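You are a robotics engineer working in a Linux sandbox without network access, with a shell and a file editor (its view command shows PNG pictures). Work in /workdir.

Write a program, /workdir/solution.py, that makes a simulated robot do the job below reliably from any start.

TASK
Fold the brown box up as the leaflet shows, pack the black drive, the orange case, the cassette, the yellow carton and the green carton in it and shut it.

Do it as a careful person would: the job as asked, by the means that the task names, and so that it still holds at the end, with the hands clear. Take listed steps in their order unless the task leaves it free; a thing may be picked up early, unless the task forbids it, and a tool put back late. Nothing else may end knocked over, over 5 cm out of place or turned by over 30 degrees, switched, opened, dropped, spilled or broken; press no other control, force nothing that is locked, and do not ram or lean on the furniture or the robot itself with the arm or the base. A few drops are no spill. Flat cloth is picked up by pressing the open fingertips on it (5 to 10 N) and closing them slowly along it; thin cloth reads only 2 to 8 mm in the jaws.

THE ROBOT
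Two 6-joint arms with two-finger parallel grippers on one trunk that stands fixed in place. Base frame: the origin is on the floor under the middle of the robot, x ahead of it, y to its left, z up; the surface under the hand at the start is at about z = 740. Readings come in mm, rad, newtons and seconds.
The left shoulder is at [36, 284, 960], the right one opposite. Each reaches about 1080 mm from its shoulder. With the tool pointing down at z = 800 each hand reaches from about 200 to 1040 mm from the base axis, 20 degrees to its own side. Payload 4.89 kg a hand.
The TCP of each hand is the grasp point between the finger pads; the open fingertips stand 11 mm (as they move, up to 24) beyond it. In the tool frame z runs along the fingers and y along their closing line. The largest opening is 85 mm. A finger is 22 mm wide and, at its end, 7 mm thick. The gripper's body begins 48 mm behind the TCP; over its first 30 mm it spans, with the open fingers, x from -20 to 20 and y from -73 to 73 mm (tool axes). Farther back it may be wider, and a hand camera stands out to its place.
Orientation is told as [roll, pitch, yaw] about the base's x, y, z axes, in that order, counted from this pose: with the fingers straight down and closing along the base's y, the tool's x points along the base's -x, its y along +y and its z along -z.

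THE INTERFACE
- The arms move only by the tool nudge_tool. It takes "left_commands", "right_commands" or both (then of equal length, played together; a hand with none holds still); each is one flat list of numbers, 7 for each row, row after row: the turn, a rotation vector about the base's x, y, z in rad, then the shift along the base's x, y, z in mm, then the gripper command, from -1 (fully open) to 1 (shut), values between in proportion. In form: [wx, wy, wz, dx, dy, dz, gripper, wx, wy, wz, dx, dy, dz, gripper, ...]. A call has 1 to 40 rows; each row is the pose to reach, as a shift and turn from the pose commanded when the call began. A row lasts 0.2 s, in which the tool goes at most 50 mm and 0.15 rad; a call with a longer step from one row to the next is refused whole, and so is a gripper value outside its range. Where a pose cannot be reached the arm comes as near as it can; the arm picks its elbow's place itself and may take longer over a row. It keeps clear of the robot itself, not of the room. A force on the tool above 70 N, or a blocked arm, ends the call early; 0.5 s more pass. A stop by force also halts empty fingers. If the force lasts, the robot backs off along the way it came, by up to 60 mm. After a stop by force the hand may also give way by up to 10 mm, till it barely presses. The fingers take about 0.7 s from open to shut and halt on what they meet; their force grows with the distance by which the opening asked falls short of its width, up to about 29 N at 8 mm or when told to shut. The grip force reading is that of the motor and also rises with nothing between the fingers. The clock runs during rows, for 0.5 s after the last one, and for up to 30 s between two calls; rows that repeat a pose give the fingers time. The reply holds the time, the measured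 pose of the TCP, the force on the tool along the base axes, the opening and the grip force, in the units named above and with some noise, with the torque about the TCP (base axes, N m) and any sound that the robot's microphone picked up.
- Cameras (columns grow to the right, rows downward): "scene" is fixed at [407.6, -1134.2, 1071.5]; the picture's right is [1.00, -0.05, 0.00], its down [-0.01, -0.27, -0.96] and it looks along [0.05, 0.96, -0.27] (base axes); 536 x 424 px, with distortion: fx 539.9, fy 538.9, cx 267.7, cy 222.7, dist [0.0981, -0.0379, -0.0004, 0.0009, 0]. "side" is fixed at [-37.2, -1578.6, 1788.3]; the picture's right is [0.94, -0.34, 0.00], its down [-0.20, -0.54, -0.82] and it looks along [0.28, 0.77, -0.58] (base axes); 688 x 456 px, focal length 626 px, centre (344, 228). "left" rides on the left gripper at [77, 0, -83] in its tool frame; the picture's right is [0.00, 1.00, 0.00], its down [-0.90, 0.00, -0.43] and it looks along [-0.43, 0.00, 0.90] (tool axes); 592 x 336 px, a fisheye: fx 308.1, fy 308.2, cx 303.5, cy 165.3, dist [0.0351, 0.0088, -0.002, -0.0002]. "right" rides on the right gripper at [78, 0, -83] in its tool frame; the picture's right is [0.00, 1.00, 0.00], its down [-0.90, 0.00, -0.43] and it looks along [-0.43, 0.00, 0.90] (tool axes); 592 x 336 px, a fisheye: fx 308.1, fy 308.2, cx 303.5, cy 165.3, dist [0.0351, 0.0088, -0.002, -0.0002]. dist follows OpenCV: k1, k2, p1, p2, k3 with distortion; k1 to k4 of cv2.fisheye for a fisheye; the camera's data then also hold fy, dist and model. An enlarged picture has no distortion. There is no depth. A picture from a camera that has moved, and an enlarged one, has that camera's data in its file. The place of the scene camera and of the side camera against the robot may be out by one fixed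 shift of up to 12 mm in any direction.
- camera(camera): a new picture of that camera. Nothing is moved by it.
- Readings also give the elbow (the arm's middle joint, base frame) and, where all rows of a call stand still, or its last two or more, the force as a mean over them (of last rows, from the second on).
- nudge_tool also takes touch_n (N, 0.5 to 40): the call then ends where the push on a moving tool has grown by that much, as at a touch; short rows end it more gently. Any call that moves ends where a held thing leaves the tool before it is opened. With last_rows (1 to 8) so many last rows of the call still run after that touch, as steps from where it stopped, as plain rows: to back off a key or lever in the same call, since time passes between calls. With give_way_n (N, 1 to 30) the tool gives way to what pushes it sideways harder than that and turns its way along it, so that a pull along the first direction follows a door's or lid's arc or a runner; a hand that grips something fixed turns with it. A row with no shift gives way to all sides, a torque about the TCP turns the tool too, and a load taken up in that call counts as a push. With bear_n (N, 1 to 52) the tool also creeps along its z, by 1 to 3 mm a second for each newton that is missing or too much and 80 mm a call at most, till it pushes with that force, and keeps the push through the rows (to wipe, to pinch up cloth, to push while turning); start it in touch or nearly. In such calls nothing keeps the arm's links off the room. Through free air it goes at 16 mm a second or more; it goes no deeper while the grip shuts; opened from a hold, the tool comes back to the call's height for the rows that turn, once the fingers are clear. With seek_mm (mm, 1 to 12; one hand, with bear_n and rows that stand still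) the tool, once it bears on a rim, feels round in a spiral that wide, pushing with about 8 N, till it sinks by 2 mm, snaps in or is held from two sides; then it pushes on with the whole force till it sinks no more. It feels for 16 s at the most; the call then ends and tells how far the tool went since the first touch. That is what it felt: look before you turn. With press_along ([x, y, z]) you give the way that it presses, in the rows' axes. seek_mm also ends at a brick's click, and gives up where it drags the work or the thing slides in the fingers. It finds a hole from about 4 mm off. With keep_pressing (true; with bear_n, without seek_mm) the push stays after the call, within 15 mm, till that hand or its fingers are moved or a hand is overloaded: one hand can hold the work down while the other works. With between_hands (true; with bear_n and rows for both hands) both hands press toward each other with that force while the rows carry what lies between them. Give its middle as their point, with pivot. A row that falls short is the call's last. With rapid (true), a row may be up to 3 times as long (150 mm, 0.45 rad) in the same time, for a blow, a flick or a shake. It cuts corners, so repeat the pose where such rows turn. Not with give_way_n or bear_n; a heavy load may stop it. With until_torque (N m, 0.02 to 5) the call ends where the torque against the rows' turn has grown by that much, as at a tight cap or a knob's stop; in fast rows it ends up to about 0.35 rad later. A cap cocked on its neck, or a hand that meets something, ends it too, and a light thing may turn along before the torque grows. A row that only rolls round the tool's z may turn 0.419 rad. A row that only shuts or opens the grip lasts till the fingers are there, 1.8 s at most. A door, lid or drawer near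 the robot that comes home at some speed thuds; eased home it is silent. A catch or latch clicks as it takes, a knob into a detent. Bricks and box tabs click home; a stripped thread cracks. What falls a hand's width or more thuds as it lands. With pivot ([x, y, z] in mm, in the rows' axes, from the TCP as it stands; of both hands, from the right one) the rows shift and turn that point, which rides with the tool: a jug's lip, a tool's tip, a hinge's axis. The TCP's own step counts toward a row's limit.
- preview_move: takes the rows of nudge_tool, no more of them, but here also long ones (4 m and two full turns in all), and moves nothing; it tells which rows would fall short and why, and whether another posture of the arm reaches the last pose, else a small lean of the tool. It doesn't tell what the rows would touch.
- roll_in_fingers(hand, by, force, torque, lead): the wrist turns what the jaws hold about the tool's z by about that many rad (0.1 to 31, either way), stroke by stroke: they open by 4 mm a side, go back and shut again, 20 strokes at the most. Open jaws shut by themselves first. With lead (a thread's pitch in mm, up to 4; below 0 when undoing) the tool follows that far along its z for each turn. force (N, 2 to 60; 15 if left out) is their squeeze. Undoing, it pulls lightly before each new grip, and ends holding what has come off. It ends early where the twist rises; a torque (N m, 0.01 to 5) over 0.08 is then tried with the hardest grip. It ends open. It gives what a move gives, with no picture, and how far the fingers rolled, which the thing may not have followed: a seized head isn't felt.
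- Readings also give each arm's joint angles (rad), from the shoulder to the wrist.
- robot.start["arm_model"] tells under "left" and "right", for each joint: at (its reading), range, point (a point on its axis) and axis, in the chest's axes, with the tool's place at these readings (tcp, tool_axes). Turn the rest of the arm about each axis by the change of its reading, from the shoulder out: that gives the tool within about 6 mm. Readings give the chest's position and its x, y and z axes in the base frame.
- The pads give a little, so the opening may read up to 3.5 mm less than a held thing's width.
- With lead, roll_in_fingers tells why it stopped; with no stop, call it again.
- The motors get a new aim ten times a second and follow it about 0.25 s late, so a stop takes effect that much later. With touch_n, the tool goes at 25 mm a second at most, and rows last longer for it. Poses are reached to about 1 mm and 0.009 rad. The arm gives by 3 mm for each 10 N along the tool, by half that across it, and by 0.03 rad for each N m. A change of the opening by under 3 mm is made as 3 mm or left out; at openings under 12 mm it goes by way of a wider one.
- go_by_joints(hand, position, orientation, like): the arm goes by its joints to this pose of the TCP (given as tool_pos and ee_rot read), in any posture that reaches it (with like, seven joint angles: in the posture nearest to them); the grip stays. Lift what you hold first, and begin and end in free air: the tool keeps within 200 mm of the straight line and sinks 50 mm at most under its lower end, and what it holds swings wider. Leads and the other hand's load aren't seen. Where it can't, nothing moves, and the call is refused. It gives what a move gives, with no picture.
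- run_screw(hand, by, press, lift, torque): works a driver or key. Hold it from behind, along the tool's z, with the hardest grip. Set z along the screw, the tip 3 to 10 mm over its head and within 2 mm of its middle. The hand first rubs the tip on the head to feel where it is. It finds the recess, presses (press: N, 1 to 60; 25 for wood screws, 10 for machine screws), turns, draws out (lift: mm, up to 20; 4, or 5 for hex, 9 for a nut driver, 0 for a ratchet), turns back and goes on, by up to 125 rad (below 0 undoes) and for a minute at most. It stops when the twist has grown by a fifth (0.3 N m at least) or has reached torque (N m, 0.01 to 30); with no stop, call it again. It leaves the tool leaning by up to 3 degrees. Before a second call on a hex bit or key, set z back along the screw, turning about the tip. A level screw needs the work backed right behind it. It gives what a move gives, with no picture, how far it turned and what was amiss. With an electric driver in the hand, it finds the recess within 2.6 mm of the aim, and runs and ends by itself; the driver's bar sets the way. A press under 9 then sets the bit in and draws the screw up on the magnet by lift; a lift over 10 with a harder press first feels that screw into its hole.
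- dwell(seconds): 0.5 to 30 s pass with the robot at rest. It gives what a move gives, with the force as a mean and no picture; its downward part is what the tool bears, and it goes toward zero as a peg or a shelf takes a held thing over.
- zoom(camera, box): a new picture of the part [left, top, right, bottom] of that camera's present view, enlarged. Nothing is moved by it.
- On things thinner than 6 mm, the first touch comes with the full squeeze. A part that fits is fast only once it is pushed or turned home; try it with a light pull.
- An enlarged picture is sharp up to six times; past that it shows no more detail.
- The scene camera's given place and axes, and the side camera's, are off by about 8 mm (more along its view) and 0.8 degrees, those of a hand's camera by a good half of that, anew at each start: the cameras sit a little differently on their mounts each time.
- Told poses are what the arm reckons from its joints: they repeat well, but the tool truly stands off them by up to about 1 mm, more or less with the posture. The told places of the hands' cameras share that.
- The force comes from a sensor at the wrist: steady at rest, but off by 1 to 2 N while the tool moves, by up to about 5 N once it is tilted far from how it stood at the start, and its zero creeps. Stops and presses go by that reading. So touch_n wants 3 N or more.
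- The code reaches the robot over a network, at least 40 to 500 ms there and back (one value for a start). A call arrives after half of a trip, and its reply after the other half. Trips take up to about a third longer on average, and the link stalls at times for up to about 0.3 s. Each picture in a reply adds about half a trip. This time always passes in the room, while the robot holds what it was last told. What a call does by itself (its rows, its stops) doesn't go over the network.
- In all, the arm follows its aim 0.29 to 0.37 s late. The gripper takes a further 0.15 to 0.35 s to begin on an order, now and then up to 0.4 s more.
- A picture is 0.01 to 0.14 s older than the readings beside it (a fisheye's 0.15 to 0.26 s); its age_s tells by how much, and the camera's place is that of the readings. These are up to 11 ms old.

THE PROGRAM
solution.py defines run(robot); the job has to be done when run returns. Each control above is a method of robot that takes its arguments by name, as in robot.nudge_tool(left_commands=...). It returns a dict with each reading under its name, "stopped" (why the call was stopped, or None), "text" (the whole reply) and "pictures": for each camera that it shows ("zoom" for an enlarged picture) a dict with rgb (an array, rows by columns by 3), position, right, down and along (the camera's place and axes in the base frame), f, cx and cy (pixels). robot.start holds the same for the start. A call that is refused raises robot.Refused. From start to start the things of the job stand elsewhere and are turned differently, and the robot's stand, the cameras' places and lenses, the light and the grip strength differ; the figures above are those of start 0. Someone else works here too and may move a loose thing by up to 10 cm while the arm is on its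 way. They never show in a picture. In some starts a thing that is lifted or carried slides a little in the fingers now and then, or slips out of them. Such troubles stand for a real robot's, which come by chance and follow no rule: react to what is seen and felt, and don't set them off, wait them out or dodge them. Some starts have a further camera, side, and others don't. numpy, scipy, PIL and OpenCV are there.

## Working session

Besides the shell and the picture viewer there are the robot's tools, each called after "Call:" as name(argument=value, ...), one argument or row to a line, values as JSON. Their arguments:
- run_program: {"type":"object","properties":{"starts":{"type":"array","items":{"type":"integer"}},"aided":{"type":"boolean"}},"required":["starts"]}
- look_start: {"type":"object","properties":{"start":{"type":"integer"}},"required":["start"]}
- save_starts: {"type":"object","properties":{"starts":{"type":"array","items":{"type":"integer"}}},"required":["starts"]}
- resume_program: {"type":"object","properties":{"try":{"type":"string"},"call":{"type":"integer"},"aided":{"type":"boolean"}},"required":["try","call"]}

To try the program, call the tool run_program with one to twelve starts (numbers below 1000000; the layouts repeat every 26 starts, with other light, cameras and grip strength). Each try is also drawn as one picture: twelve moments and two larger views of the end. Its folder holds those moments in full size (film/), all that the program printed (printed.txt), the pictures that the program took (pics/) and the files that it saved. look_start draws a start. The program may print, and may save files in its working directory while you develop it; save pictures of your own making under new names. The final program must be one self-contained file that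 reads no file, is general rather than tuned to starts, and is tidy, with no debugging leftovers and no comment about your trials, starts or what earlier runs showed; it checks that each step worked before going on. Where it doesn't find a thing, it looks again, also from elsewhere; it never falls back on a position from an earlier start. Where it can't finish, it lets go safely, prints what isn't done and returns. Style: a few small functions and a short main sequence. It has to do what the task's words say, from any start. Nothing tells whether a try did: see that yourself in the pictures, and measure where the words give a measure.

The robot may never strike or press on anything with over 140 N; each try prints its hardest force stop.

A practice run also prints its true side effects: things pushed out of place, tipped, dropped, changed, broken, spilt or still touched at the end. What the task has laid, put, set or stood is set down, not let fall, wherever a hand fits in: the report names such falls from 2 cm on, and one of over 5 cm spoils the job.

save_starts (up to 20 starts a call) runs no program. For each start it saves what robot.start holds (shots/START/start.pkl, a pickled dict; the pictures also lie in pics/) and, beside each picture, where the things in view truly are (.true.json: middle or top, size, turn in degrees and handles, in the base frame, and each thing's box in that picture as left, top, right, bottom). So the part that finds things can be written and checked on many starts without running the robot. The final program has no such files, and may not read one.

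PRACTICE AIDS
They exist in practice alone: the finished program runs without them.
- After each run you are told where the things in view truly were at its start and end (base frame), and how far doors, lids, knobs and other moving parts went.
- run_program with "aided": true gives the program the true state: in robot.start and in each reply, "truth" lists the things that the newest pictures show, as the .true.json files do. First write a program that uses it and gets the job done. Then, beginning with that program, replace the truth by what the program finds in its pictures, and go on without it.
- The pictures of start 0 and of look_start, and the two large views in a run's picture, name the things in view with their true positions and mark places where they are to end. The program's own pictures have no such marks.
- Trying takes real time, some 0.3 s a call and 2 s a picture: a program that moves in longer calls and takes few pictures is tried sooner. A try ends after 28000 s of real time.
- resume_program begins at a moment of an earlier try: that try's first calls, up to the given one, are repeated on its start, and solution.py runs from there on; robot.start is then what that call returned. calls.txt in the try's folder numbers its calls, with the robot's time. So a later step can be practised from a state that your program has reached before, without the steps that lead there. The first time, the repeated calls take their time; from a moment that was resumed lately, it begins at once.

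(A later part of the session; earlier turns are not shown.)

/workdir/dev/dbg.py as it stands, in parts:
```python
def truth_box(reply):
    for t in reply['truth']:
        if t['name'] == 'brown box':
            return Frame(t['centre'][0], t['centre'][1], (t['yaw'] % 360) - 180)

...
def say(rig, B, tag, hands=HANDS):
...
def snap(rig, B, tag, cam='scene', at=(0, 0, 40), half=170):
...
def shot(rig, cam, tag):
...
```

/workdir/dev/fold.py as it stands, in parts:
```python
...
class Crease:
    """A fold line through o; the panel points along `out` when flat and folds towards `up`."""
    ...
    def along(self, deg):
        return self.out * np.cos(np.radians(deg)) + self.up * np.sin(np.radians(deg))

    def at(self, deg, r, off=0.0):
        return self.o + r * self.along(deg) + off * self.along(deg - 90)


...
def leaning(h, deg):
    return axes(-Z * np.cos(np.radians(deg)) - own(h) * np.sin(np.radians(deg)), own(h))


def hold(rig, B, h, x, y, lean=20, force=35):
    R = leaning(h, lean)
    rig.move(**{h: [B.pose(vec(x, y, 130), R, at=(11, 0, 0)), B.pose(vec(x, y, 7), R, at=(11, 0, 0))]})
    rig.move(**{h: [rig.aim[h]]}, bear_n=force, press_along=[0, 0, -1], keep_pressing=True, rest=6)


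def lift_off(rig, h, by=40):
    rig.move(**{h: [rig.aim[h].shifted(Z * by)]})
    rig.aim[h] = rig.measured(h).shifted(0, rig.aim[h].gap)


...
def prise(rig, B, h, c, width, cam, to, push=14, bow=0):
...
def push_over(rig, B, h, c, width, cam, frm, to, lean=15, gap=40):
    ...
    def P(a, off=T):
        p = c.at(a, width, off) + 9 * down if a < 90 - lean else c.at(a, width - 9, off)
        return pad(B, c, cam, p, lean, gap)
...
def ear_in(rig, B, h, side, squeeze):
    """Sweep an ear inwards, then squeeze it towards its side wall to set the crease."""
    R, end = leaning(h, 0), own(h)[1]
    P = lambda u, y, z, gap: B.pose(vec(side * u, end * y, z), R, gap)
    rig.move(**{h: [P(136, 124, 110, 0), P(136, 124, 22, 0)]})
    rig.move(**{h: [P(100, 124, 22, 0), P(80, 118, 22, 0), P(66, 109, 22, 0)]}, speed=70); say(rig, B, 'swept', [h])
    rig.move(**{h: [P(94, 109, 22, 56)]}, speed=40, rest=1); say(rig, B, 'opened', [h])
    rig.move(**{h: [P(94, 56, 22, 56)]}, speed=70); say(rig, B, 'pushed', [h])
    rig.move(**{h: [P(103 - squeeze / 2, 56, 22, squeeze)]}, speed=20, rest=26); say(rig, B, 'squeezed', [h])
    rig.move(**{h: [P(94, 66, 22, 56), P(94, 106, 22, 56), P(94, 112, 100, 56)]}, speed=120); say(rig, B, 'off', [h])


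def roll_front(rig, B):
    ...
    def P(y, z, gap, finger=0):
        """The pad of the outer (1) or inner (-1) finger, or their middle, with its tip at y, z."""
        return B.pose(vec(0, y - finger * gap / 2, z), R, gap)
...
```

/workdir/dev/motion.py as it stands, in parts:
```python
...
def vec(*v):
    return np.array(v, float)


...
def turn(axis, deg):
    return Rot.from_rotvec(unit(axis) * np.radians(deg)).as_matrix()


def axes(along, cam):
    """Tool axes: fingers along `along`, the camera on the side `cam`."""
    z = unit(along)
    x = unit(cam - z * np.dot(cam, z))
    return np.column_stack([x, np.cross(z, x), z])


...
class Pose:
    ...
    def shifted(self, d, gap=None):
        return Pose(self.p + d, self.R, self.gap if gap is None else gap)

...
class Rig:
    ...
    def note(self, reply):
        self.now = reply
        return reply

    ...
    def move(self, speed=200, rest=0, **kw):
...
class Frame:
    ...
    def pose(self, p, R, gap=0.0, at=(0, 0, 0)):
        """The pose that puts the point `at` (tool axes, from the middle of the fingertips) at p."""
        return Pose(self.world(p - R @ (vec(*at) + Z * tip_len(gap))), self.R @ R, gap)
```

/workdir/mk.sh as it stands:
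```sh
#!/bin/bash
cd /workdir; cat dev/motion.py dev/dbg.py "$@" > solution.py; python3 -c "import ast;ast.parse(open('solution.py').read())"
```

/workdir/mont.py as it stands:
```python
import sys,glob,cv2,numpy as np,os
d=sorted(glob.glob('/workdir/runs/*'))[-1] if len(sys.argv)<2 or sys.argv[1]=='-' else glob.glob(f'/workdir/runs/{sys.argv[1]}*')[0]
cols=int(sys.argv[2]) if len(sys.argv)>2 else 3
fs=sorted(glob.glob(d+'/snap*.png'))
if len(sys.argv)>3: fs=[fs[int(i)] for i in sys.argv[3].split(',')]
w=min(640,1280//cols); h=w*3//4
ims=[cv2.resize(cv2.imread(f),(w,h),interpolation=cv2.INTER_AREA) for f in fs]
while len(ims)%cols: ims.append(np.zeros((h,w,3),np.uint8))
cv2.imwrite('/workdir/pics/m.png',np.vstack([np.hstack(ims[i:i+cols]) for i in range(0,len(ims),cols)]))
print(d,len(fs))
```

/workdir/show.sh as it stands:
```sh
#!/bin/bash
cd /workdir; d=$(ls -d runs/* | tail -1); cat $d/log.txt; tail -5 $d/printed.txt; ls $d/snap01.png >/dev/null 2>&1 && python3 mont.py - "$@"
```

View /workdir/pics/m.png

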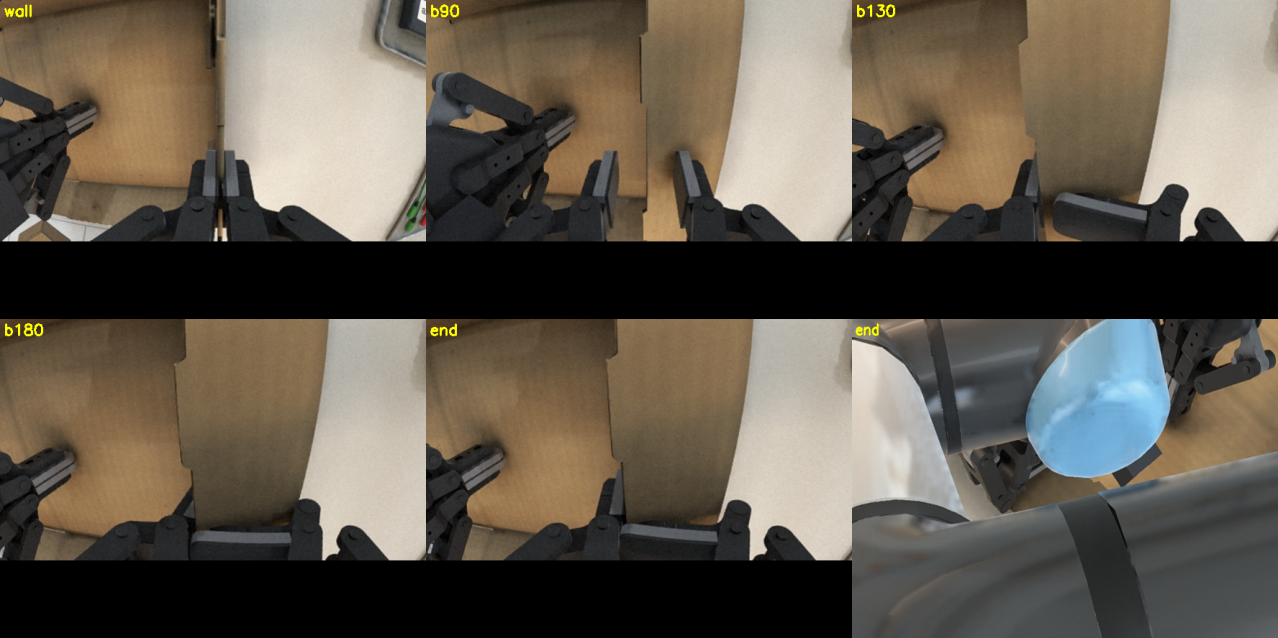

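```bash
cd /workdir && grep -h -E "ls=1[2-9]|rs=1[2-9]" runs/*/log.txt runs/*/printed.txt | cut -c1-210 | head -30; grep -c . runs/01[012]*/log.txt; sed -n 1,40p runs/013_start7/log.txt | cut -c1-200
```

```text
arc18 t=19.6 R tip[-97.8, -21.2, 16.1] F[-11.1, -3.3, -1.8] g85.0 rs=16
to 140 t=51.8 R tip[-46.4, -40.6, 33.4] F[-4.8, -1.3, 3.2] g40.5 rs=136 rbe=-2 rfe=-2
to 160 t=58.8 R tip[-40.1, -40.2, 23.9] F[-10.7, -1.3, 17.6] g41.2 rs=148 rbe=-30 rfe=-30
to 172 t=66.1 R tip[-36.2, -40.0, 14.9] F[-7.6, -1.9, 20.4] g40.7 rs=160 rbe=-76 rfe=-76
to t=32.0 R tip[-49.8, -40.6, 39.4] F[-3.1, -1.5, 2.9] g40.0 rs=130
to t=36.2 R tip[-49.9, -40.2, 38.5] F[-4.0, -0.3, 1.4] g40.0 rs=131
wait 5 t=42.0 R tip[-49.8, -40.2, 38.4] F[-4.0, -0.4, 1.7] g40.0 rs=132
to t=46.5 R tip[-50.1, -40.3, 38.5] F[-2.4, -1.0, 2.3] g40.0 rs=131
wait 10 t=57.3 R tip[-50.2, -40.3, 38.5] F[-2.1, -1.0, 2.4] g39.6 rs=131
to t=61.6 R tip[-49.9, -40.3, 38.5] F[-3.9, 0.1, 1.1] g40.0 rs=131
wait 25 t=87.4 R tip[-49.8, -40.4, 38.5] F[-4.0, -0.0, 1.1] g40.0 rs=131
over t=34.0 L tip[-0.5, 34.2, 5.9] F[-0.5, 1.0, 34.7] g0.0 R tip[-48.8, -40.3, 37.8] F[-3.4, -1.7, 2.8] g40.0 rs=132
over t=62.4 L tip[-0.8, 33.9, 5.8] F[-2.1, 1.1, 35.1] g0.0 R tip[48.1, -40.2, 39.1] F[2.0, -0.5, 3.4] g40.0 ls=131 rs=76
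runs/010_start7/log.txt:21
runs/011_start7/log.txt:8
runs/012_start7/log.txt:12
touch t=14.8 R tip[-109.5, -40.5, 2.1] F[-0.4, -0.0, 0.2] g85.0  STOP 9 (right hand): the force on the tool changed by as much as 
push t=18.3 L tip[2.4, 34.5, 5.9] F[-3.1, 2.2, 33.3] g0.0 R tip[-100.7, -41.1, 0.8] F[-11.2, -3.3, 2.5] g85.0 
arc t=22.0 L tip[3.0, 34.5, 5.9] F[-0.0, 1.3, 34.4] g0.0 R tip[-66.9, -41.0, 48.6] F[-8.4, -2.8, 8.9] g85.0 rs=70
off t=23.6 L tip[2.9, 34.5, 5.9] F[-0.5, 1.4, 34.3] g0.0 R tip[-96.9, -40.2, 42.4] F[0.0, -0.2, 0.0] g85.0 rs=33
over t=34.0 L tip[-0.5, 34.2, 5.9] F[-0.5, 1.0, 34.7] g0.0 R tip[-48.8, -40.3, 37.8] F[-3.4, -1.7, 2.8] g40.0 rs=132
back t=36.2 L tip[-0.5, 34.2, 5.9] F[-0.3, 1.2, 34.6] g0.0 R tip[-93.9, -40.4, 45.2] F[-0.4, -0.2, 0.2] g39.6 rs=76
touch t=43.2 R tip[110.1, -40.0, 1.1] F[0.1, -0.1, 3.0] g85.0 rs=76
push t=46.7 L tip[-1.0, 34.0, 5.8] F[-1.8, 1.0, 35.3] g0.0 R tip[102.8, -40.7, 1.7] F[11.2, -0.1, 0.5] g85.0 ls=1 rs=76
arc t=50.4 L tip[-1.2, 34.0, 5.8] F[-2.3, 1.3, 34.7] g0.0 R tip[69.7, -40.4, 48.3] F[6.6, -2.4, 6.7] g85.0 ls=69 rs=76
off t=52.0 L tip[-1.2, 34.0, 5.8] F[-2.5, 1.0, 35.3] g0.0 R tip[98.8, -40.0, 39.9] F[-0.5, 0.6, -0.3] g85.0 ls=33 rs=76
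over t=62.4 L tip[-0.8, 33.9, 5.8] F[-2.1, 1.1, 35.1] g0.0 R tip[48.1, -40.2, 39.1] F[2.0, -0.5, 3.4] g40.0 ls=131 rs=76
back t=64.5 L tip[-0.8, 33.9, 5.8] F[-2.1, 0.6, 35.3] g0.0 R tip[93.1, -40.3, 45.7] F[-0.3, 0.7, 0.1] g40.0 ls=76 rs=76
  snap sides bw=0 rs=76 ls=76 rbe=0 lbe=0 fw=0 wt=-0 iw=-0 lid=-0 | box [570.0, -146.0, 741.0] 175.0 tilt 0
swept t=79.4 L tip[-66.3, 109.2, 22.9] F[-1.0, 1.2, 0.3] g0.0 rfe=70 rs=89 ls=76
opened t=81.3 L tip[-93.9, 109.2, 22.3] F[0.5, 0.5, -0.4] g55.9 rfe=73 rs=80 ls=76
pushed t=83.0 L tip[-94.5, 56.3, 22.7] F[0.8, 1.4, 0.3] g56.4 rfe=139 rs=76 ls=76
squeezed t=89.6 L tip[-90.6, 55.6, 22.4] F[-0.8, 0.6, -0.3] g25.5 rfe=153 rs=83 ls=76
off t=91.5 L tip[-89.9, 70.4, 101.0] F[0.7, -0.5, -0.8] g56.4 rfe=90 ls=76 rs=72
swept t=96.6 L tip[66.3, 109.3, 22.5] F[0.9, 0.9, 0.3] g0.0 lfe=70 ls=89 rs=72
opened t=98.5 L tip[94.4, 109.1, 22.7] F[0.1, 0.5, -0.9] g56.4 lfe=74 ls=79 rs=72
pushed t=100.2 L tip[94.3, 56.4, 22.4] F[0.1, 0.1, -0.6] g56.4 lfe=139 ls=75 rs=72 rfe=89
squeezed t=106.8 L tip[90.8, 56.0, 23.0] F[0.3, -0.1, 0.8] g23.7 lfe=155 ls=84 rs=72 rfe=89
off t=108.7 L tip[89.9, 70.2, 100.8] F[0.8, -0.7, -0.5] g56.8 lfe=90 rs=72 ls=70 rfe=89
  snap ears bw=0 rs=72 ls=70 rbe=0 lbe=0 lfe=90 rfe=89 fw=0 iw=-0 | box [571.0, -146.0, 741.0] 175.0 tilt 0
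```

```bash
cd /workdir
python3 - <<'EOF'
s=open('/workdir/dev/fold.py').read()
s=s.replace("P(103 - squeeze / 2, 56, 22, squeeze)","P(99 - squeeze / 2, 56, 22, squeeze)")
s=s.replace("[P(94, 66, 22, 56), P(94, 106, 22, 56), P(94, 112, 100, 56)]","[P(94, 66, 22, 56), P(94, 112, 22, 56), P(94, 118, 100, 56)]")
open('/workdir/dev/fold.py','w').write(s)
EOF
cat > dev/e2.py <<'EOF'
def run(robot):
    rig = Rig(robot); B = truth_box(robot.start)
    rig.move(right=[B.pose(vec(0,-150,220), leaning('right',0),85)], left=[B.pose(vec(0,100,220), leaning('left',20))])
    hold(rig,B,'left',0,45)
    rig.note(robot.camera(camera='right'))
    for s in (-1,1):
        B = truth_box(rig.now)
        c = Crease((96.5*s,-40,T), s*X, Z)
        prise(rig,B,'right',c,51,-Y,70)
        B = truth_box(rig.now)
        push_over(rig,B,'right',c,51,-Y,35,162)
    lift_off(rig,'left'); rig.move(left=[B.pose(vec(0,150,150), leaning('left',0))], right=[B.pose(vec(0,-45,150), leaning('right',20))])
    B = truth_box(rig.now)
    hold(rig,B,'right',0,-45)
    snap(rig,B,'sides',half=140,cam='side')
    for s in (-1,1):
        B = truth_box(rig.now)
        ear_in(rig,B,'left',s,25)
    rig.move(left=[B.pose(vec(0,190,150), axes(-Z,-X),85)])
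    snap(rig,B,'ears',half=140,cam='side')
    prise(rig,B,'left',Crease((0,141,T),Y,Z),53,-X,70)
    shot(rig,'left','prised')
    roll_front(rig,truth_box(rig.now))
    rig.move(left=[rig.aim['left'].shifted(0,30)], speed=80, rest=3)
    rig.move(left=[rig.aim['left'].shifted(Z*100,30)], speed=80); say(rig,B,'end')
    shot(rig,'left','end')
EOF
./mk.sh dev/fold.py dev/e2.py
```

```text
(no output)
```

Call:
run_program(
  starts=[7],
  aided=true,
)

```text
start 7: the program ran to its end; ended at 163 s after 70 calls; force stops 0; side effects: rushes box is still touched; picture: runs/017_start7/film.png
truly, at the start (base frame, mm): brown box middle [567.0, -146.0, 741.0], turned 175.0 degrees; black drive middle [492.0, 161.0, 752.0], turned 169.0 degrees; brown box inside top [567.0, -147.0, 743.0], turned 175.0 degrees; orange case middle [409.0, 170.0, 752.0], turned 161.0 degrees; cassette middle [451.0, 314.0, 752.0], turned 168.0 degrees; yellow carton middle [531.0, 294.0, 757.0], turned 162.0 degrees; green carton middle [449.0, 236.0, 757.0], turned -102.0 degrees; brown box left side middle [689.0, -156.0, 741.0], turned to 0.0 degrees (shut 90.0, open 0.0); brown box left front ear middle [699.0, -44.0, 741.0], turned to -0.0 degrees (shut 90.0, open 0.0); brown box front wall middle [577.0, -34.0, 741.0], turned to -0.0 degrees (shut 90.0, open 0.0); brown box wall top middle [580.0, -5.0, 741.0], turned to -0.0 degrees (shut 90.0, open 0.0); brown box inner wall middle [582.0, 23.0, 741.0], turned to -0.0 degrees (shut 90.0, open 0.0); rushes tray middle [470.0, 237.0, 745.0], turned 166.0 degrees; brown box left back ear middle [679.0, -268.0, 741.0], turned to 0.0 degrees (shut 90.0, open 0.0); brown box back wall middle [558.0, -257.0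, 741.0], turned to -0.0 degrees (shut 90.0, open 0.0); brown box right side middle [446.0, -135.0, 741.0], turned to 0.0 degrees (shut 90.0, open 0.0)
truly, at the end (base frame, mm): brown box middle [572.0, -147.0, 741.0], turned 176.0 degrees; black drive middle [492.0, 161.0, 752.0], turned 169.0 degrees; brown box inside top [572.0, -149.0, 743.0], turned 176.0 degrees; orange case middle [409.0, 170.0, 752.0], turned 161.0 degrees; cassette middle [451.0, 314.0, 752.0], turned 168.0 degrees; yellow carton middle [531.0, 294.0, 757.0], turned 162.0 degrees; green carton middle [449.0, 236.0, 757.0], turned -102.0 degrees; brown box back wall middle [564.0, -259.0, 742.0], turned to 0.3 degrees (shut 90.0, open 0.0); brown box inner wall middle [581.0, -34.0, 794.0], turned to 90.0 degrees (shut 90.0, open 0.0); brown box right side middle [474.0, -139.0, 767.0], turned to 86.2 degrees (shut 90.0, open 0.0); brown box left side middle [671.0, -155.0, 767.0], turned to 85.2 degrees (shut 90.0, open 0.0); brown box wall top middle [582.0, -18.0, 775.0], turned to 11.0 degrees (shut 90.0, open 0.0); brown box front wall middle [581.0, -40.0, 757.0], turned to 37.0 degrees (shut 90.0, open 0.0); brown box left back ear middle [673.0, -265.0, 766.0], turned to -22.4 degrees (shut 90.0, open 0.0); brown box right back ear middle [451.0, -245.0, 766.0], turned to -32.2 degrees (shut 90.0, open 0.0); brown box right front ear middle [510.0, -57.0, 769.0], turned to 87.3 degrees (shut 90.0, open 0.0)
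truly, parts that move: brown box left side turns from 90 (shut) to 0 (open) degrees: 0 at the start, 0 to 152 on the way, 85.2 at the end; brown box left front ear turns from 90 (shut) to 0 (open) degrees: -0 at the start, -48.6 to 151.5 on the way, 87.9 at the end; brown box front wall turns from 90 (shut) to 0 (open) degrees: -0 at the start, -0.1 to 90.7 on the way, 37 at the end; brown box wall top turns from 90 (shut) to 0 (open) degrees: -0 at the start, -0 to 25.1 on the way, 11 at the end; brown box inner wall turns from 90 (shut) to 0 (open) degrees: -0 at the start, -0 to 153.9 on the way, 90 at the end; brown box left back ear turns from 90 (shut) to 0 (open) degrees: 0 at the start, -48.5 to 0.1 on the way, -22.4 at the end; brown box back wall turns from 90 (shut) to 0 (open) degrees: -0 at the start, -0 to 0.3 on the way, 0.3 at the end; brown box right side turns from 90 (shut) to 0 (open) degrees: 0 at the start, 0 to 156.2 on the way, 86.2 at the end
```

```bash
cd /workdir && ./show.sh 3 | cut -c1-190
```

```text
touch t=14.8 R tip[-109.5, -40.5, 2.1] F[-0.4, -0.0, 0.2] g85.0  STOP 9 (right hand): the force on the tool changed by as much as 
push t=18.3 L tip[2.4, 34.5, 5.9] F[-3.1, 2.2, 33.3] g0.0 R tip[-100.7, -41.1, 0.8] F[-11.2, -3.3, 2.5] g85.0 
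arc t=22.0 L tip[3.0, 34.5, 5.9] F[-0.0, 1.3, 34.4] g0.0 R tip[-66.9, -41.0, 48.6] F[-8.4, -2.8, 8.9] g85.0 rs=70
off t=23.6 L tip[2.9, 34.5, 5.9] F[-0.5, 1.4, 34.3] g0.0 R tip[-96.9, -40.2, 42.4] F[0.0, -0.2, 0.0] g85.0 rs=33
over t=34.0 L tip[-0.4, 34.4, 5.8] F[0.1, 0.9, 34.4] g0.0 R tip[-37.9, -40.4, 23.8] F[-6.5, -3.5, 11.0] g40.0 rs=156 rbe=-63 rfe=-63
back t=36.2 L tip[-0.4, 34.4, 5.8] F[-0.5, 1.4, 35.2] g0.0 R tip[-93.8, -40.3, 45.3] F[-0.3, -0.2, -0.1] g39.6 rs=90 rbe=-32 rfe=-32
touch t=43.2 R tip[110.6, -40.0, 0.9] F[-0.4, -0.0, 3.5] g85.0 rs=90 rfe=-32
push t=46.7 L tip[-0.9, 34.2, 5.8] F[-1.6, 1.1, 35.4] g0.0 R tip[102.9, -40.5, 1.1] F[11.3, -0.2, 0.4] g85.0 ls=1 rs=90 rfe=-32
arc t=50.4 L tip[-1.2, 34.1, 6.0] F[-2.2, 1.3, 34.9] g0.0 R tip[70.9, -40.5, 47.9] F[6.5, -2.3, 6.0] g85.0 ls=68 rs=90 rfe=-32
off t=52.0 L tip[-1.2, 34.1, 6.0] F[-2.7, 1.1, 35.7] g0.0 R tip[99.2, -40.2, 40.0] F[-0.4, 0.5, -0.4] g85.0 ls=32 rs=90 rfe=-32
over t=62.4 L tip[-0.8, 34.2, 6.0] F[-1.8, 1.1, 35.0] g0.0 R tip[40.5, -39.8, 25.6] F[6.3, -0.2, 11.6] g40.7 ls=152 lbe=-48 lfe=-49 rs=90 rfe=-32
back t=64.5 L tip[-0.8, 34.1, 6.0] F[-2.1, 0.6, 35.5] g0.0 R tip[93.3, -39.5, 45.2] F[-0.3, 0.9, 0.2] g40.0 ls=87 lbe=-22 rs=90 lfe=-22 rfe=-32
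  snap sides bw=0 rs=90 ls=87 lbe=-22 rbe=-32 fw=0 wt=-0 iw=-0 lid=-0 | box [570.0, -145.0, 741.0] 175.0 tilt 0
swept t=79.3 L tip[-66.9, 109.1, 23.6] F[-1.4, 1.0, 0.3] g0.0 rfe=67 rs=92 ls=87 rbe=-32 lbe=-22
opened t=82.1 L tip[-94.6, 108.6, 22.5] F[0.4, 0.9, -0.1] g55.9 rfe=69 rs=90 ls=87 lbe=-22 rbe=-32
pushed t=83.8 L tip[-94.0, 55.1, 22.5] F[0.8, 0.5, 0.8] g56.4 rfe=142 rs=88 ls=87 lbe=-22 rbe=-32
squeezed t=90.6 L tip[-86.2, 55.6, 22.5] F[0.1, -0.0, -1.2] g25.5 rfe=150 rs=88 ls=87 lbe=-22 rbe=-32
off t=92.9 L tip[-93.8, 117.8, 100.9] F[-0.5, -0.3, -0.9] g56.4 rfe=87 rs=85 ls=87 lbe=-22 rbe=-32
swept t=98.0 L tip[66.0, 108.5, 22.2] F[1.9, 0.5, -0.9] g0.0 lfe=70 ls=92 rs=85 lbe=-22 rbe=-32
opened t=99.9 L tip[94.1, 108.5, 22.5] F[-0.1, 0.8, -0.4] g55.9 lfe=72 rs=85 ls=88 lbe=-22 rbe=-32
pushed t=101.7 L tip[93.4, 55.8, 22.3] F[0.1, 1.8, 0.4] g55.9 lfe=142 ls=86 rs=85 lbe=-22 rbe=-32 rfe=87
squeezed t=108.4 L tip[87.1, 55.7, 22.6] F[0.5, 0.2, -1.3] g24.8 lfe=152 ls=88 rs=85 lbe=-22 rbe=-32 rfe=87
off t=110.7 L tip[94.0, 117.8, 100.7] F[0.5, -0.6, -0.7] g55.9 lfe=88 rs=85 ls=85 lbe=-22 rbe=-32 rfe=87
  snap ears bw=0 rs=85 ls=85 lbe=-22 rbe=-32 rfe=87 lfe=88 fw=-0 iw=-0 | box [571.0, -146.0, 741.0] 175.0 tilt 0
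touch t=119.5 L tip[-0.3, 155.9, 2.6] F[0.3, 1.1, 1.1] g85.0 lfe=88 rfe=87 rs=85 ls=85 lbe=-22 STOP 9 (left hand): the force on the tool changed by as much as w
push t=123.0 L tip[0.4, 149.5, 2.0] F[0.4, 11.7, 0.2] g85.0 R tip[0.1, -33.9, 4.6] F[-4.0, -1.3, 34.8] g0.0 lfe=88 rfe=87 rs=85 ls=85 lbe=-22
arc t=126.8 L tip[0.7, 114.2, 51.5] F[1.7, 5.1, 5.7] g85.0 R tip[0.3, -34.2, 4.6] F[-3.1, -2.7, 34.1] g0.0 iw=51 wt=22 lfe=88 rfe=87 rs=85 ls=85 lbe=-22
off t=128.3 L tip[-0.2, 145.3, 44.8] F[0.8, -1.0, -0.4] g84.9 R tip[0.3, -34.2, 4.6] F[-3.3, -3.2, 34.7] g0.0 iw=22 wt=6 lfe=88 rfe=87 rs=85 ls=85 lbe=-22
  shot prised iw=22 wt=6 fw=-0 bw=0 lfe=88 rfe=87 rs=85 ls=85 lbe=-22 | box [572.0, -147.0, 741.0] 176.0 tilt 0
behind t=130.4 L tip[0.4, 175.2, 13.9] F[0.1, -0.2, 0.6] g49.9 iw=22 wt=6 rs=85 ls=85 rfe=87 lfe=88 lbe=-22
upright t=132.4 L tip[0.7, 130.9, 30.4] F[0.7, 2.6, 1.0] g30.8 iw=66 wt=20 fw=2 rfe=87 lfe=88 rs=85 ls=85 lbe=-22
pinched t=134.5 L tip[0.5, 143.6, 29.9] F[0.4, 2.7, 1.2] g3.2 iw=68 wt=19 fw=3 rfe=87 lfe=88 rs=85 ls=85 lbe=-22
wall 30 t=136.0 L tip[0.3, 135.1, 55.1] F[0.6, 1.7, -1.6] g3.2 iw=46 wt=13 fw=31 rfe=87 lfe=88 rs=85 ls=85 lbe=-22
wall 60 t=137.6 L tip[-0.2, 114.9, 74.3] F[-0.2, 3.7, -2.0] g3.2 iw=24 wt=7 fw=59 rfe=87 lfe=88 rs=85 ls=85 lbe=-22
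wall 90 t=139.1 L tip[-0.1, 88.5, 82.1] F[-1.7, 4.0, -4.1] g3.2 iw=1 wt=3 fw=87 rfe=89 lfe=89 rs=85 ls=85 lbe=-22
  shot wall iw=0 wt=3 bw=0 fw=88 rfe=89 lfe=89 rs=85 ls=85 lbe=-22 | box [572.0, -147.0, 741.0] 176.0 tilt 0
opened t=141.3 L tip[0.6, 73.4, 83.6] F[-0.7, 1.4, 0.4] g29.9 iw=23 wt=9 fw=78 lfe=88 rfe=88 rs=85 ls=85 lbe=-22
bend 45 t=142.8 L tip[-0.0, 47.4, 82.8] F[0.2, 2.8, 1.0] g29.9 iw=31 wt=12 fw=90 rs=85 ls=85 rfe=91 lfe=91 lbe=-22
bend 92 t=144.3 L tip[0.6, 31.6, 60.1] F[0.7, 5.9, 8.3] g30.4 iw=64 wt=25 fw=91 lfe=93 rfe=93 rs=85 ls=85 lbe=-22
  shot b90 iw=64 wt=25 bw=0 fw=91 lfe=93 rfe=93 rs=85 ls=85 lbe=-22 | box [572.0, -147.0, 741.0] 176.0 tilt 0
closed t=146.7 L tip[0.7, 44.9, 58.3] F[1.5, -0.6, 3.3] g0.0 iw=71 wt=25 fw=86 lfe=89 rfe=89 rs=85 ls=85 lbe=-22
open t=148.8 L tip[0.4, 73.2, 58.2] F[1.5, -0.5, 2.7] g56.8 iw=90 fw=32 wt=21 rfe=85 lfe=85 rs=86 ls=86 lbe=-22
bend 110 t=150.6 L tip[0.5, 71.1, 48.7] F[0.3, 1.9, 8.5] g48.3 iw=106 fw=33 wt=21 lfe=89 rfe=89 rs=90 ls=90 lbe=-22
bend 130 t=152.3 L tip[1.0, 70.9, 34.8] F[0.8, 1.5, 4.0] g36.8 iw=128 fw=36 wt=22 lfe=103 rfe=104 rs=86 ls=86 lbe=-22
  shot b130 iw=128 fw=36 wt=22 lfe=103 bw=0 rfe=104 rs=86 ls=86 lbe=-22 | box [572.0, -147.0, 741.0] 176.0 tilt 0
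bend 150 t=154.5 L tip[0.9, 74.9, 23.6] F[1.6, -0.6, 3.1] g28.1 iw=143 fw=32 wt=21 lfe=92 rfe=92 rs=86 ls=85 lbe=-22
bend 165 t=156.1 L tip[0.2, 79.1, 19.4] F[0.1, -1.6, 1.2] g18.9 iw=148 fw=30 wt=20 rfe=90 lfe=90 rs=86 ls=85 lbe=-22
bend 180 t=157.6 L tip[0.2, 83.9, 16.2] F[0.6, -2.5, 1.1] g9.9 iw=153 fw=31 wt=19 rfe=88 lfe=88 rs=86 ls=85 lbe=-22
  shot b180 iw=153 fw=31 wt=19 rfe=88 lfe=88 bw=0 rs=86 ls=85 lbe=-22 | box [572.0, -147.0, 741.0] 176.0 tilt 0
end t=162.5 L tip[-0.2, 83.2, 117.0] F[0.8, 0.7, -0.2] g29.9 R tip[0.9, -34.2, 5.0] F[-1.2, -1.2, 34.2] g0.0 iw=90 rs=86 ls=85 wt=11 fw=37 lbe=-22 rbe=-32 rfe=87
  shot end bw=0 iw=90 rs=86 ls=85 wt=11 fw=37 lbe=-22 rbe=-32 rfe=87 | box [572.0, -147.0, 741.0] 176.0 tilt 0
/workdir/runs/017_start7 8
```

```bash
cd /workdir && cat > dev/e3.py <<'EOF'
def tuck_front(rig, B):
    h = 'left'
    c = Crease((0, 86.5, T), Y, Z)
    def P(y, z, lean, gap):
        return B.pose(vec(0, y, z), axes(-c.along(90 - lean), -X), gap, at=(0, gap / 2, 0))
    def between(y, z, lean):
        return P(88, z - (88 - y) * np.tan(np.radians(lean)), lean, (88 - y) / np.cos(np.radians(lean)))
    rig.move(**{h: [P(175, 110, 25, 85), P(150, 40, 25, 85), P(135, 10, 25, 85)]}); say(rig, B, 'behind', [h])
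    rig.move(**{h: [P(118, 22, 25, 85), P(106, 33, 28, 85), P(88, 39, 30, 85)]}, speed=70); say(rig, B, 'upright', [h])
    rig.move(**{h: [between(43, 65, 30)]}, speed=30, rest=1); say(rig, B, 'over', [h])
    shot(rig, h, 'over')
    for y, z, lean in ((48, 49, 20), (54, 37, 10), (63, 27, 3), (71, 22, 0), (78.5, 21, 0)):
        rig.move(**{h: [between(y, z, lean)]}, speed=30, rest=1); say(rig, B, f'in {y}', [h])
    shot(rig, h, 'in')
    rig.move(**{h: [P(83.2, 21, 0, 0)]}, speed=30, rest=4); say(rig, B, 'squeeze', [h])
    rig.move(**{h: [P(83.2, 14, 0, 0)]}, speed=10, rest=1); say(rig, B, 'down', [h])
    shot(rig, h, 'down')
    rig.move(**{h: [P(83.2 + 15, 18, 0, 30)]}, speed=30, rest=3); say(rig, B, 'open', [h])
def run(robot):
    rig = Rig(robot); B = truth_box(robot.start)
    tuck_front(rig,B)
    rig.move(left=[rig.aim['left'].shifted(Z*100,30)], speed=80); say(rig,B,'end')
    shot(rig,'left','end')
EOF
./mk.sh dev/fold.py dev/e3.py
```

```text
(no output)
```

Call:
resume_program(
  try="runs/017_start7",
  call=70,
  aided=true,
)

```text
start 7: the program ran to its end; ended at 190 s after 16 calls; force stops 0; side effects: rushes box is still touched; picture: runs/018_start7/film.png
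truly, at the start (base frame, mm): brown box middle [567.0, -146.0, 741.0], turned 175.0 degrees; black drive middle [492.0, 161.0, 752.0], turned 169.0 degrees; brown box inside top [567.0, -147.0, 743.0], turned 175.0 degrees; orange case middle [409.0, 170.0, 752.0], turned 161.0 degrees; cassette middle [451.0, 314.0, 752.0], turned 168.0 degrees; yellow carton middle [531.0, 294.0, 757.0], turned 162.0 degrees; green carton middle [449.0, 236.0, 757.0], turned -102.0 degrees; brown box left side middle [689.0, -156.0, 741.0], turned to 0.0 degrees (shut 90.0, open 0.0); brown box left front ear middle [699.0, -44.0, 741.0], turned to -0.0 degrees (shut 90.0, open 0.0); brown box front wall middle [577.0, -34.0, 741.0], turned to -0.0 degrees (shut 90.0, open 0.0); brown box wall top middle [580.0, -5.0, 741.0], turned to -0.0 degrees (shut 90.0, open 0.0); brown box inner wall middle [582.0, 23.0, 741.0], turned to -0.0 degrees (shut 90.0, open 0.0); rushes tray middle [470.0, 237.0, 745.0], turned 166.0 degrees; brown box left back ear middle [679.0, -268.0, 741.0], turned to 0.0 degrees (shut 90.0, open 0.0); brown box back wall middle [558.0, -257.0, 741.0], turned to -0.0 degrees (shut 90.0, open 0.0); brown box right side middle [446.0, -135.0, 741.0], turned to 0.0 degrees (shut 90.0, open 0.0)
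truly, at the end (base frame, mm): brown box middle [573.0, -147.0, 741.0], turned 176.0 degrees; black drive middle [492.0, 161.0, 752.0], turned 169.0 degrees; brown box inside top [572.0, -149.0, 743.0], turned 176.0 degrees; orange case middle [409.0, 170.0, 752.0], turned 161.0 degrees; cassette middle [451.0, 314.0, 752.0], turned 168.0 degrees; yellow carton middle [531.0, 294.0, 757.0], turned 162.0 degrees; green carton middle [449.0, 236.0, 757.0], turned -102.0 degrees; brown box back wall middle [564.0, -259.0, 742.0], turned to 0.3 degrees (shut 90.0, open 0.0); brown box inner wall middle [580.0, -53.0, 793.0], turned to 88.1 degrees (shut 90.0, open 0.0); brown box wall top middle [582.0, -29.0, 785.0], turned to 29.1 degrees (shut 90.0, open 0.0); brown box right side middle [475.0, -139.0, 767.0], turned to 87.8 degrees (shut 90.0, open 0.0); brown box left side middle [670.0, -155.0, 767.0], turned to 87.6 degrees (shut 90.0, open 0.0); brown box front wall middle [581.0, -45.0, 762.0], turned to 52.0 degrees (shut 90.0, open 0.0); brown box left back ear middle [672.0, -265.0, 766.0], turned to -22.3 degrees (shut 90.0, open 0.0); brown box right back ear middle [452.0, -245.0, 766.0], turned to -32.1 degrees (shut 90.0, open 0.0); brown box right front ear middle [511.0, -57.0, 768.0], turned to 87.3 degrees (shut 90.0, open 0.0)
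truly, parts that move: brown box left side turns from 90 (shut) to 0 (open) degrees: 0 at the start, 0 to 152 on the way, 87.6 at the end; brown box left front ear turns from 90 (shut) to 0 (open) degrees: -0 at the start, -48.6 to 151.5 on the way, 89.6 at the end; brown box front wall turns from 90 (shut) to 0 (open) degrees: -0 at the start, -0.1 to 90.7 on the way, 52 at the end; brown box wall top turns from 90 (shut) to 0 (open) degrees: -0 at the start, -0 to 58.2 on the way, 29.1 at the end; brown box inner wall turns from 90 (shut) to 0 (open) degrees: -0 at the start, -0 to 153.9 on the way, 88.1 at the end; brown box left back ear turns from 90 (shut) to 0 (open) degrees: 0 at the start, -48.5 to 0.1 on the way, -22.3 at the end; brown box back wall turns from 90 (shut) to 0 (open) degrees: -0 at the start, -0 to 0.3 on the way, 0.3 at the end; brown box right side turns from 90 (shut) to 0 (open) degrees: 0 at the start, 0 to 156.2 on the way, 87.8 at the end
```

```bash
cd /workdir && ./show.sh 2 | cut -c1-190
```

```text
behind t=165.4 L tip[0.3, 96.6, 27.6] F[-0.1, 0.6, -1.3] g85.0 iw=90 fw=37 wt=11 rfe=87 lfe=88 rs=86 ls=85 lbe=-22
upright t=167.6 L tip[0.2, 51.5, 59.3] F[0.6, 3.7, -3.6] g85.0 iw=90 wt=11 fw=88 rfe=89 lfe=89 rs=86 ls=85 lbe=-22
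over t=169.5 L tip[0.3, 65.6, 51.6] F[0.3, 1.4, -3.2] g52.0 wt=11 iw=90 fw=88 rfe=89 lfe=89 rs=86 ls=85 lbe=-22
  shot over wt=11 iw=90 fw=88 bw=0 rfe=89 lfe=89 rs=86 ls=85 lbe=-22 | box [572.0, -147.0, 741.0] 176.0 tilt 0
in 48 t=171.9 L tip[0.6, 68.5, 42.1] F[1.5, 1.9, 0.5] g42.3 wt=12 iw=96 fw=88 rfe=89 lfe=89 rs=86 ls=85 lbe=-22
in 54 t=174.5 L tip[0.2, 71.4, 34.5] F[1.0, 1.8, 2.4] g35.6 wt=12 iw=114 fw=88 rfe=89 lfe=89 rs=86 ls=85 lbe=-22
in 63 t=176.2 L tip[0.5, 75.0, 29.0] F[0.6, 1.3, 6.8] g24.8 wt=20 iw=125 fw=90 rfe=90 lfe=90 rs=86 ls=86 lbe=-22
in 71 t=178.3 L tip[0.8, 77.6, 25.2] F[-1.0, -1.5, 8.0] g20.5 wt=31 iw=126 fw=90 rfe=90 lfe=90 rs=87 ls=87 lbe=-22
in 78.5 t=180.4 L tip[0.6, 81.0, 22.6] F[-0.1, -2.1, 4.8] g13.1 wt=47 iw=124 fw=90 rfe=90 lfe=90 rs=87 ls=87 lbe=-22
  shot in wt=49 iw=124 fw=90 rfe=90 lfe=90 bw=0 rs=87 ls=87 lbe=-22 | box [572.0, -147.0, 741.0] 176.0 tilt 0
squeeze t=183.2 L tip[0.7, 83.1, 21.1] F[0.8, 1.4, 3.4] g9.2 wt=57 iw=122 fw=91 rfe=90 lfe=90 rs=88 ls=88 lbe=-22
down t=185.2 L tip[0.8, 83.0, 21.0] F[-2.1, 2.4, 16.6] g9.2 wt=58 iw=121 fw=90 rfe=90 lfe=90 rs=88 ls=88 lbe=-22
  shot down wt=58 iw=121 fw=90 rfe=90 lfe=90 bw=0 rs=88 ls=88 lbe=-22 | box [573.0, -147.0, 741.0] 176.0 tilt 0
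open t=187.4 L tip[0.6, 82.3, 17.4] F[-0.2, -1.6, 1.1] g29.9 iw=119 wt=42 fw=90 rfe=90 lfe=90 rs=88 ls=88 lbe=-22
end t=189.7 L tip[0.4, 83.3, 117.8] F[1.1, 0.6, -0.7] g29.9 R tip[-0.4, -33.1, 4.9] F[-1.0, -1.1, 33.9] g0.0 iw=88 wt=29 rs=88 ls=88 fw=52 lbe=-22 rbe=-32 rfe=87
  shot end bw=0 iw=88 wt=29 rs=88 ls=88 fw=52 lbe=-22 rbe=-32 rfe=87 | box [573.0, -147.0, 741.0] 176.0 tilt 0
/workdir/runs/018_start7 4
```

```bash
cd /workdir && grep -n "139\.\|camera" runs/017_start7/calls.txt; cat > dev/e3.py <<'EOF'
def roll_top(rig, B):
    h = 'left'
    top = Crease((0, 86.5, 52.5), Z, -Y)
    def P(y, z, lean, gap):
        return B.pose(vec(0, y, z), axes(turn(X, -lean) @ -Z, -X), gap, at=(0, gap / 2, 0))
    def between(y, z, lean):
        return P(88, z - (88 - y) * np.tan(np.radians(lean)), lean, (88 - y) / np.cos(np.radians(lean)))
    rig.move(**{h: [P(92, 82, 0, 20), P(90, 73, 0, 56)]}, speed=30, rest=1); say(rig, B, 'opened', [h])
    for step in ([0, 15, 30], [45, 60], [75, 90], [100, 105]):
        rig.move(**{h: [P(*top.at(b, 20, T)[1:], 0, 56) for b in step]}, speed=30, rest=1 if step[-1] < 105 else 15); say(rig, B, f'bend {step[-1]}', [h])
    shot(rig, h, 'bent')
    rig.move(**{h: [P(70, 70, 0, 60), P(110, 90, 10, 85), P(165, 70, 40, 85)]}, speed=100); say(rig, B, 'free', [h])
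    rig.move(**{h: [P(150, 35, 40, 85), P(130, 18, 40, 85)]}); say(rig, B, 'behind', [h])
    rig.move(**{h: [P(112, 30, 40, 85), P(100, 38, 40, 85), P(88, 43, 40, 85)]}, speed=70); say(rig, B, 'upright', [h])
    rig.move(**{h: [between(45, 79, 40)]}, speed=30, rest=1); say(rig, B, 'over', [h])
    shot(rig, h, 'over')
    for y, z, lean in ((44, 62, 27), (46, 46, 15), (52, 33, 6), (61, 24, 0), (70, 19, 0), (78.5, 18, 0)):
        rig.move(**{h: [between(y, z, lean)]}, speed=40, rest=1); say(rig, B, f'in {y}', [h])
    rig.move(**{h: [P(83.2, 18, 0, 0)]}, speed=30, rest=4); say(rig, B, 'squeeze', [h])
    shot(rig, h, 'squeezed')
    rig.move(**{h: [P(83.2 + 15, 20, 0, 30)]}, speed=30, rest=3); say(rig, B, 'open', [h])
def run(robot):
    rig = Rig(robot); B = truth_box(robot.start)
    roll_top(rig,B)
    rig.move(left=[rig.aim['left'].shifted(Z*100,30)], speed=80); say(rig,B,'end')
    shot(rig,'left','end')
EOF
./mk.sh dev/fold.py dev/e3.py
```

```text
4:4 8.4 s camera
47:47 128.6 s camera
53:53 139.1 s nudge_tool
54:54 139.4 s camera
58:58 144.7 s camera
63:63 152.6 s camera
67:67 157.9 s camera
70:70 162.9 s camera
```

Call:
resume_program(
  try="runs/017_start7",
  call=54,
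  aided=true,
)

```text
start 7: the program ran to its end; ended at 178 s after 22 calls; force stops 0; side effects: rushes box is still touched; rushes box front is still touched; rushes box roll is still touched; rushes box inner is still touched; picture: runs/019_start7/film.png
truly, at the start (base frame, mm): brown box middle [567.0, -146.0, 741.0], turned 175.0 degrees; black drive middle [492.0, 161.0, 752.0], turned 169.0 degrees; brown box inside top [567.0, -147.0, 743.0], turned 175.0 degrees; orange case middle [409.0, 170.0, 752.0], turned 161.0 degrees; cassette middle [451.0, 314.0, 752.0], turned 168.0 degrees; yellow carton middle [531.0, 294.0, 757.0], turned 162.0 degrees; green carton middle [449.0, 236.0, 757.0], turned -102.0 degrees; brown box left side middle [689.0, -156.0, 741.0], turned to 0.0 degrees (shut 90.0, open 0.0); brown box left front ear middle [699.0, -44.0, 741.0], turned to -0.0 degrees (shut 90.0, open 0.0); brown box front wall middle [577.0, -34.0, 741.0], turned to -0.0 degrees (shut 90.0, open 0.0); brown box wall top middle [580.0, -5.0, 741.0], turned to -0.0 degrees (shut 90.0, open 0.0); brown box inner wall middle [582.0, 23.0, 741.0], turned to -0.0 degrees (shut 90.0, open 0.0); rushes tray middle [470.0, 237.0, 745.0], turned 166.0 degrees; brown box left back ear middle [679.0, -268.0, 741.0], turned to 0.0 degrees (shut 90.0, open 0.0); brown box back wall middle [558.0, -257.0, 741.0], turned to -0.0 degrees (shut 90.0, open 0.0); brown box right side middle [446.0, -135.0, 741.0], turned to 0.0 degrees (shut 90.0, open 0.0)
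truly, at the end (base frame, mm): brown box middle [573.0, -147.0, 783.0], turned 177.0 degrees; black drive middle [492.0, 161.0, 752.0], turned 169.0 degrees; brown box inside top [573.0, -149.0, 784.0], turned 177.0 degrees; orange case middle [409.0, 170.0, 752.0], turned 161.0 degrees; cassette middle [451.0, 314.0, 752.0], turned 168.0 degrees; yellow carton middle [531.0, 294.0, 757.0], turned 162.0 degrees; green carton middle [449.0, 236.0, 757.0], turned -102.0 degrees; brown box inner wall middle [576.0, -70.0, 863.0], turned to 107.8 degrees (shut 90.0, open 0.0); brown box wall top middle [577.0, -46.0, 864.0], turned to 15.4 degrees (shut 90.0, open 0.0); brown box front wall middle [577.0, -56.0, 838.0], turned to 46.4 degrees (shut 90.0, open 0.0); brown box left front ear middle [642.0, -81.0, 837.0], turned to 89.2 degrees (shut 90.0, open 0.0); brown box right front ear middle [510.0, -74.0, 835.0], turned to 89.1 degrees (shut 90.0, open 0.0); brown box back wall middle [568.0, -253.0, 748.0], turned to 11.1 degrees (shut 90.0, open 0.0); brown box right side middle [477.0, -151.0, 806.0], turned to 92.0 degrees (shut 90.0, open 0.0); brown box left side middle [668.0, -161.0, 809.0], turned to 92.0 degrees (shut 90.0, open 0.0); brown box left back ear middle [672.0, -265.0, 770.0], turned to -18.7 degrees (shut 90.0, open 0.0)
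truly, parts that move: brown box left side turns from 90 (shut) to 0 (open) degrees: 0 at the start, 0 to 152 on the way, 92 at the end; brown box left front ear turns from 90 (shut) to 0 (open) degrees: -0 at the start, -48.6 to 151.5 on the way, 89.2 at the end; brown box front wall turns from 90 (shut) to 0 (open) degrees: -0 at the start, -0.1 to 90.6 on the way, 46.4 at the end; brown box wall top turns from 90 (shut) to 0 (open) degrees: -0 at the start, -0 to 39.7 on the way, 15.4 at the end; brown box inner wall turns from 90 (shut) to 0 (open) degrees: -0 at the start, -0 to 108.3 on the way, 107.8 at the end; brown box left back ear turns from 90 (shut) to 0 (open) degrees: 0 at the start, -48.5 to 0.1 on the way, -18.7 at the end; brown box back wall turns from 90 (shut) to 0 (open) degrees: -0 at the start, -0 to 11.1 on the way, 11.1 at the end; brown box right side turns from 90 (shut) to 0 (open) degrees: 0 at the start, 0 to 156.2 on the way, 92 at the end
```

```bash
cd /workdir && ./show.sh 2 | cut -c1-190
```

```text
opened t=141.9 L tip[0.7, 60.9, 75.6] F[0.6, 1.9, 3.0] g56.4 iw=30 wt=12 fw=77 lfe=88 rfe=88 rs=85 ls=85 lbe=-22
bend 30 t=143.6 L tip[0.4, 48.2, 72.8] F[0.4, 2.0, 4.2] g56.4 iw=32 wt=12 fw=87 lfe=89 rfe=89 rs=85 ls=85 lbe=-22
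bend 60 t=145.1 L tip[0.4, 40.4, 68.0] F[-0.3, 0.9, 7.0] g56.8 iw=44 wt=17 fw=90 lfe=91 rfe=91 rs=85 ls=85 lbe=-22
bend 90 t=146.7 L tip[0.6, 38.0, 60.5] F[-2.3, 7.7, 13.7] g57.3 iw=59 wt=28 fw=91 lfe=92 rfe=91 rs=85 ls=85 lbe=-22
bend 105 t=151.0 L tip[0.8, 38.1, 55.9] F[-4.3, 7.8, 13.6] g57.3 iw=60 wt=40 fw=91 lfe=93 rfe=92 rs=85 ls=85 lbe=-22
  shot bent iw=60 wt=40 fw=91 bw=0 lfe=93 rfe=92 rs=85 ls=85 lbe=-22 | box [572.0, -147.0, 741.0] 176.0 tilt 0
free t=154.1 L tip[0.2, 131.8, 98.3] F[0.6, -0.2, -1.5] g85.0 iw=29 wt=20 fw=51 rs=85 ls=85 rfe=87 lfe=88 lbe=-22
behind t=155.4 L tip[0.3, 96.4, 46.4] F[0.7, -0.2, -2.3] g85.0 wt=20 iw=29 fw=51 rfe=87 lfe=88 rs=85 ls=85 lbe=-22
upright t=157.3 L tip[0.6, 55.1, 70.8] F[0.7, 2.1, -4.3] g85.0 iw=29 wt=20 fw=89 rfe=90 lfe=90 rs=85 ls=85 lbe=-22
over t=159.1 L tip[0.7, 66.7, 63.0] F[-1.0, 2.4, -1.1] g60.5 iw=37 wt=18 fw=86 rfe=89 lfe=89 rs=85 ls=84 lbe=-22
  shot over iw=37 wt=18 fw=86 bw=0 rfe=89 lfe=89 rs=85 ls=84 lbe=-22 | box [572.0, -147.0, 741.0] 176.0 tilt 0
in 44 t=162.0 L tip[0.5, 67.4, 55.5] F[-1.9, 6.4, 5.2] g56.4 iw=62 wt=13 fw=83 rfe=88 lfe=88 rs=85 ls=84 lbe=-22
in 46 t=163.9 L tip[0.6, 69.8, 49.2] F[-2.8, 9.4, 12.3] g52.9 iw=82 wt=11 fw=80 rfe=88 lfe=88 rs=85 ls=84 lbe=-22
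in 52 t=165.7 L tip[0.7, 70.1, 43.6] F[-4.8, 7.4, 18.3] g50.8 iw=93 wt=10 fw=80 rfe=88 lfe=88 rs=85 ls=84 lbe=-22
in 61 t=167.8 L tip[1.0, 73.3, 38.6] F[-3.9, 5.3, 21.4] g49.7 iw=101 wt=13 fw=78 rfe=88 lfe=88 rs=85 ls=85 lbe=-22
in 70 t=169.2 L tip[0.9, 73.1, 37.0] F[-2.4, -6.1, 26.1] g49.2 iw=102 wt=13 fw=78 rfe=88 lfe=88 rs=85 ls=85 lbe=-22
in 78.5 t=170.5 L tip[1.0, 72.9, 35.2] F[-0.4, -18.3, 23.0] g48.8 iw=104 wt=13 fw=78 rfe=88 lfe=88 rs=86 ls=86 lbe=-22
squeeze t=172.4 L tip[1.1, 73.6, 33.9] F[-0.3, -17.8, 21.1] g48.3 iw=106 wt=13 fw=78 rfe=88 lfe=88 rs=87 ls=87 lbe=-22
  shot squeezed iw=106 wt=13 fw=78 rfe=88 lfe=88 bw=0 rs=87 ls=87 lbe=-22 | box [573.0, -147.0, 741.0] 176.0 tilt 0
open t=174.6 L tip[1.1, 73.9, 32.4] F[-1.8, -18.3, 16.2] g48.1 iw=108 wt=12 fw=78 rfe=88 lfe=88 rs=88 ls=88 lbe=-22
end t=176.9 L tip[-0.9, 77.1, 108.3] F[5.7, -16.0, -33.7] g49.2 R tip[1.5, -31.4, 31.4] F[-3.6, 5.5, 61.3] g0.0 iw=108 wt=15 fw=46 lfe=89 rfe=89 bw=11 rs=92 ls=92 lbe=-19
  shot end iw=108 wt=15 fw=46 lfe=89 rfe=89 bw=11 rs=92 ls=92 lbe=-19 | box [573.0, -147.0, 783.0] 177.0 tilt 21
/workdir/runs/019_start7 4
```

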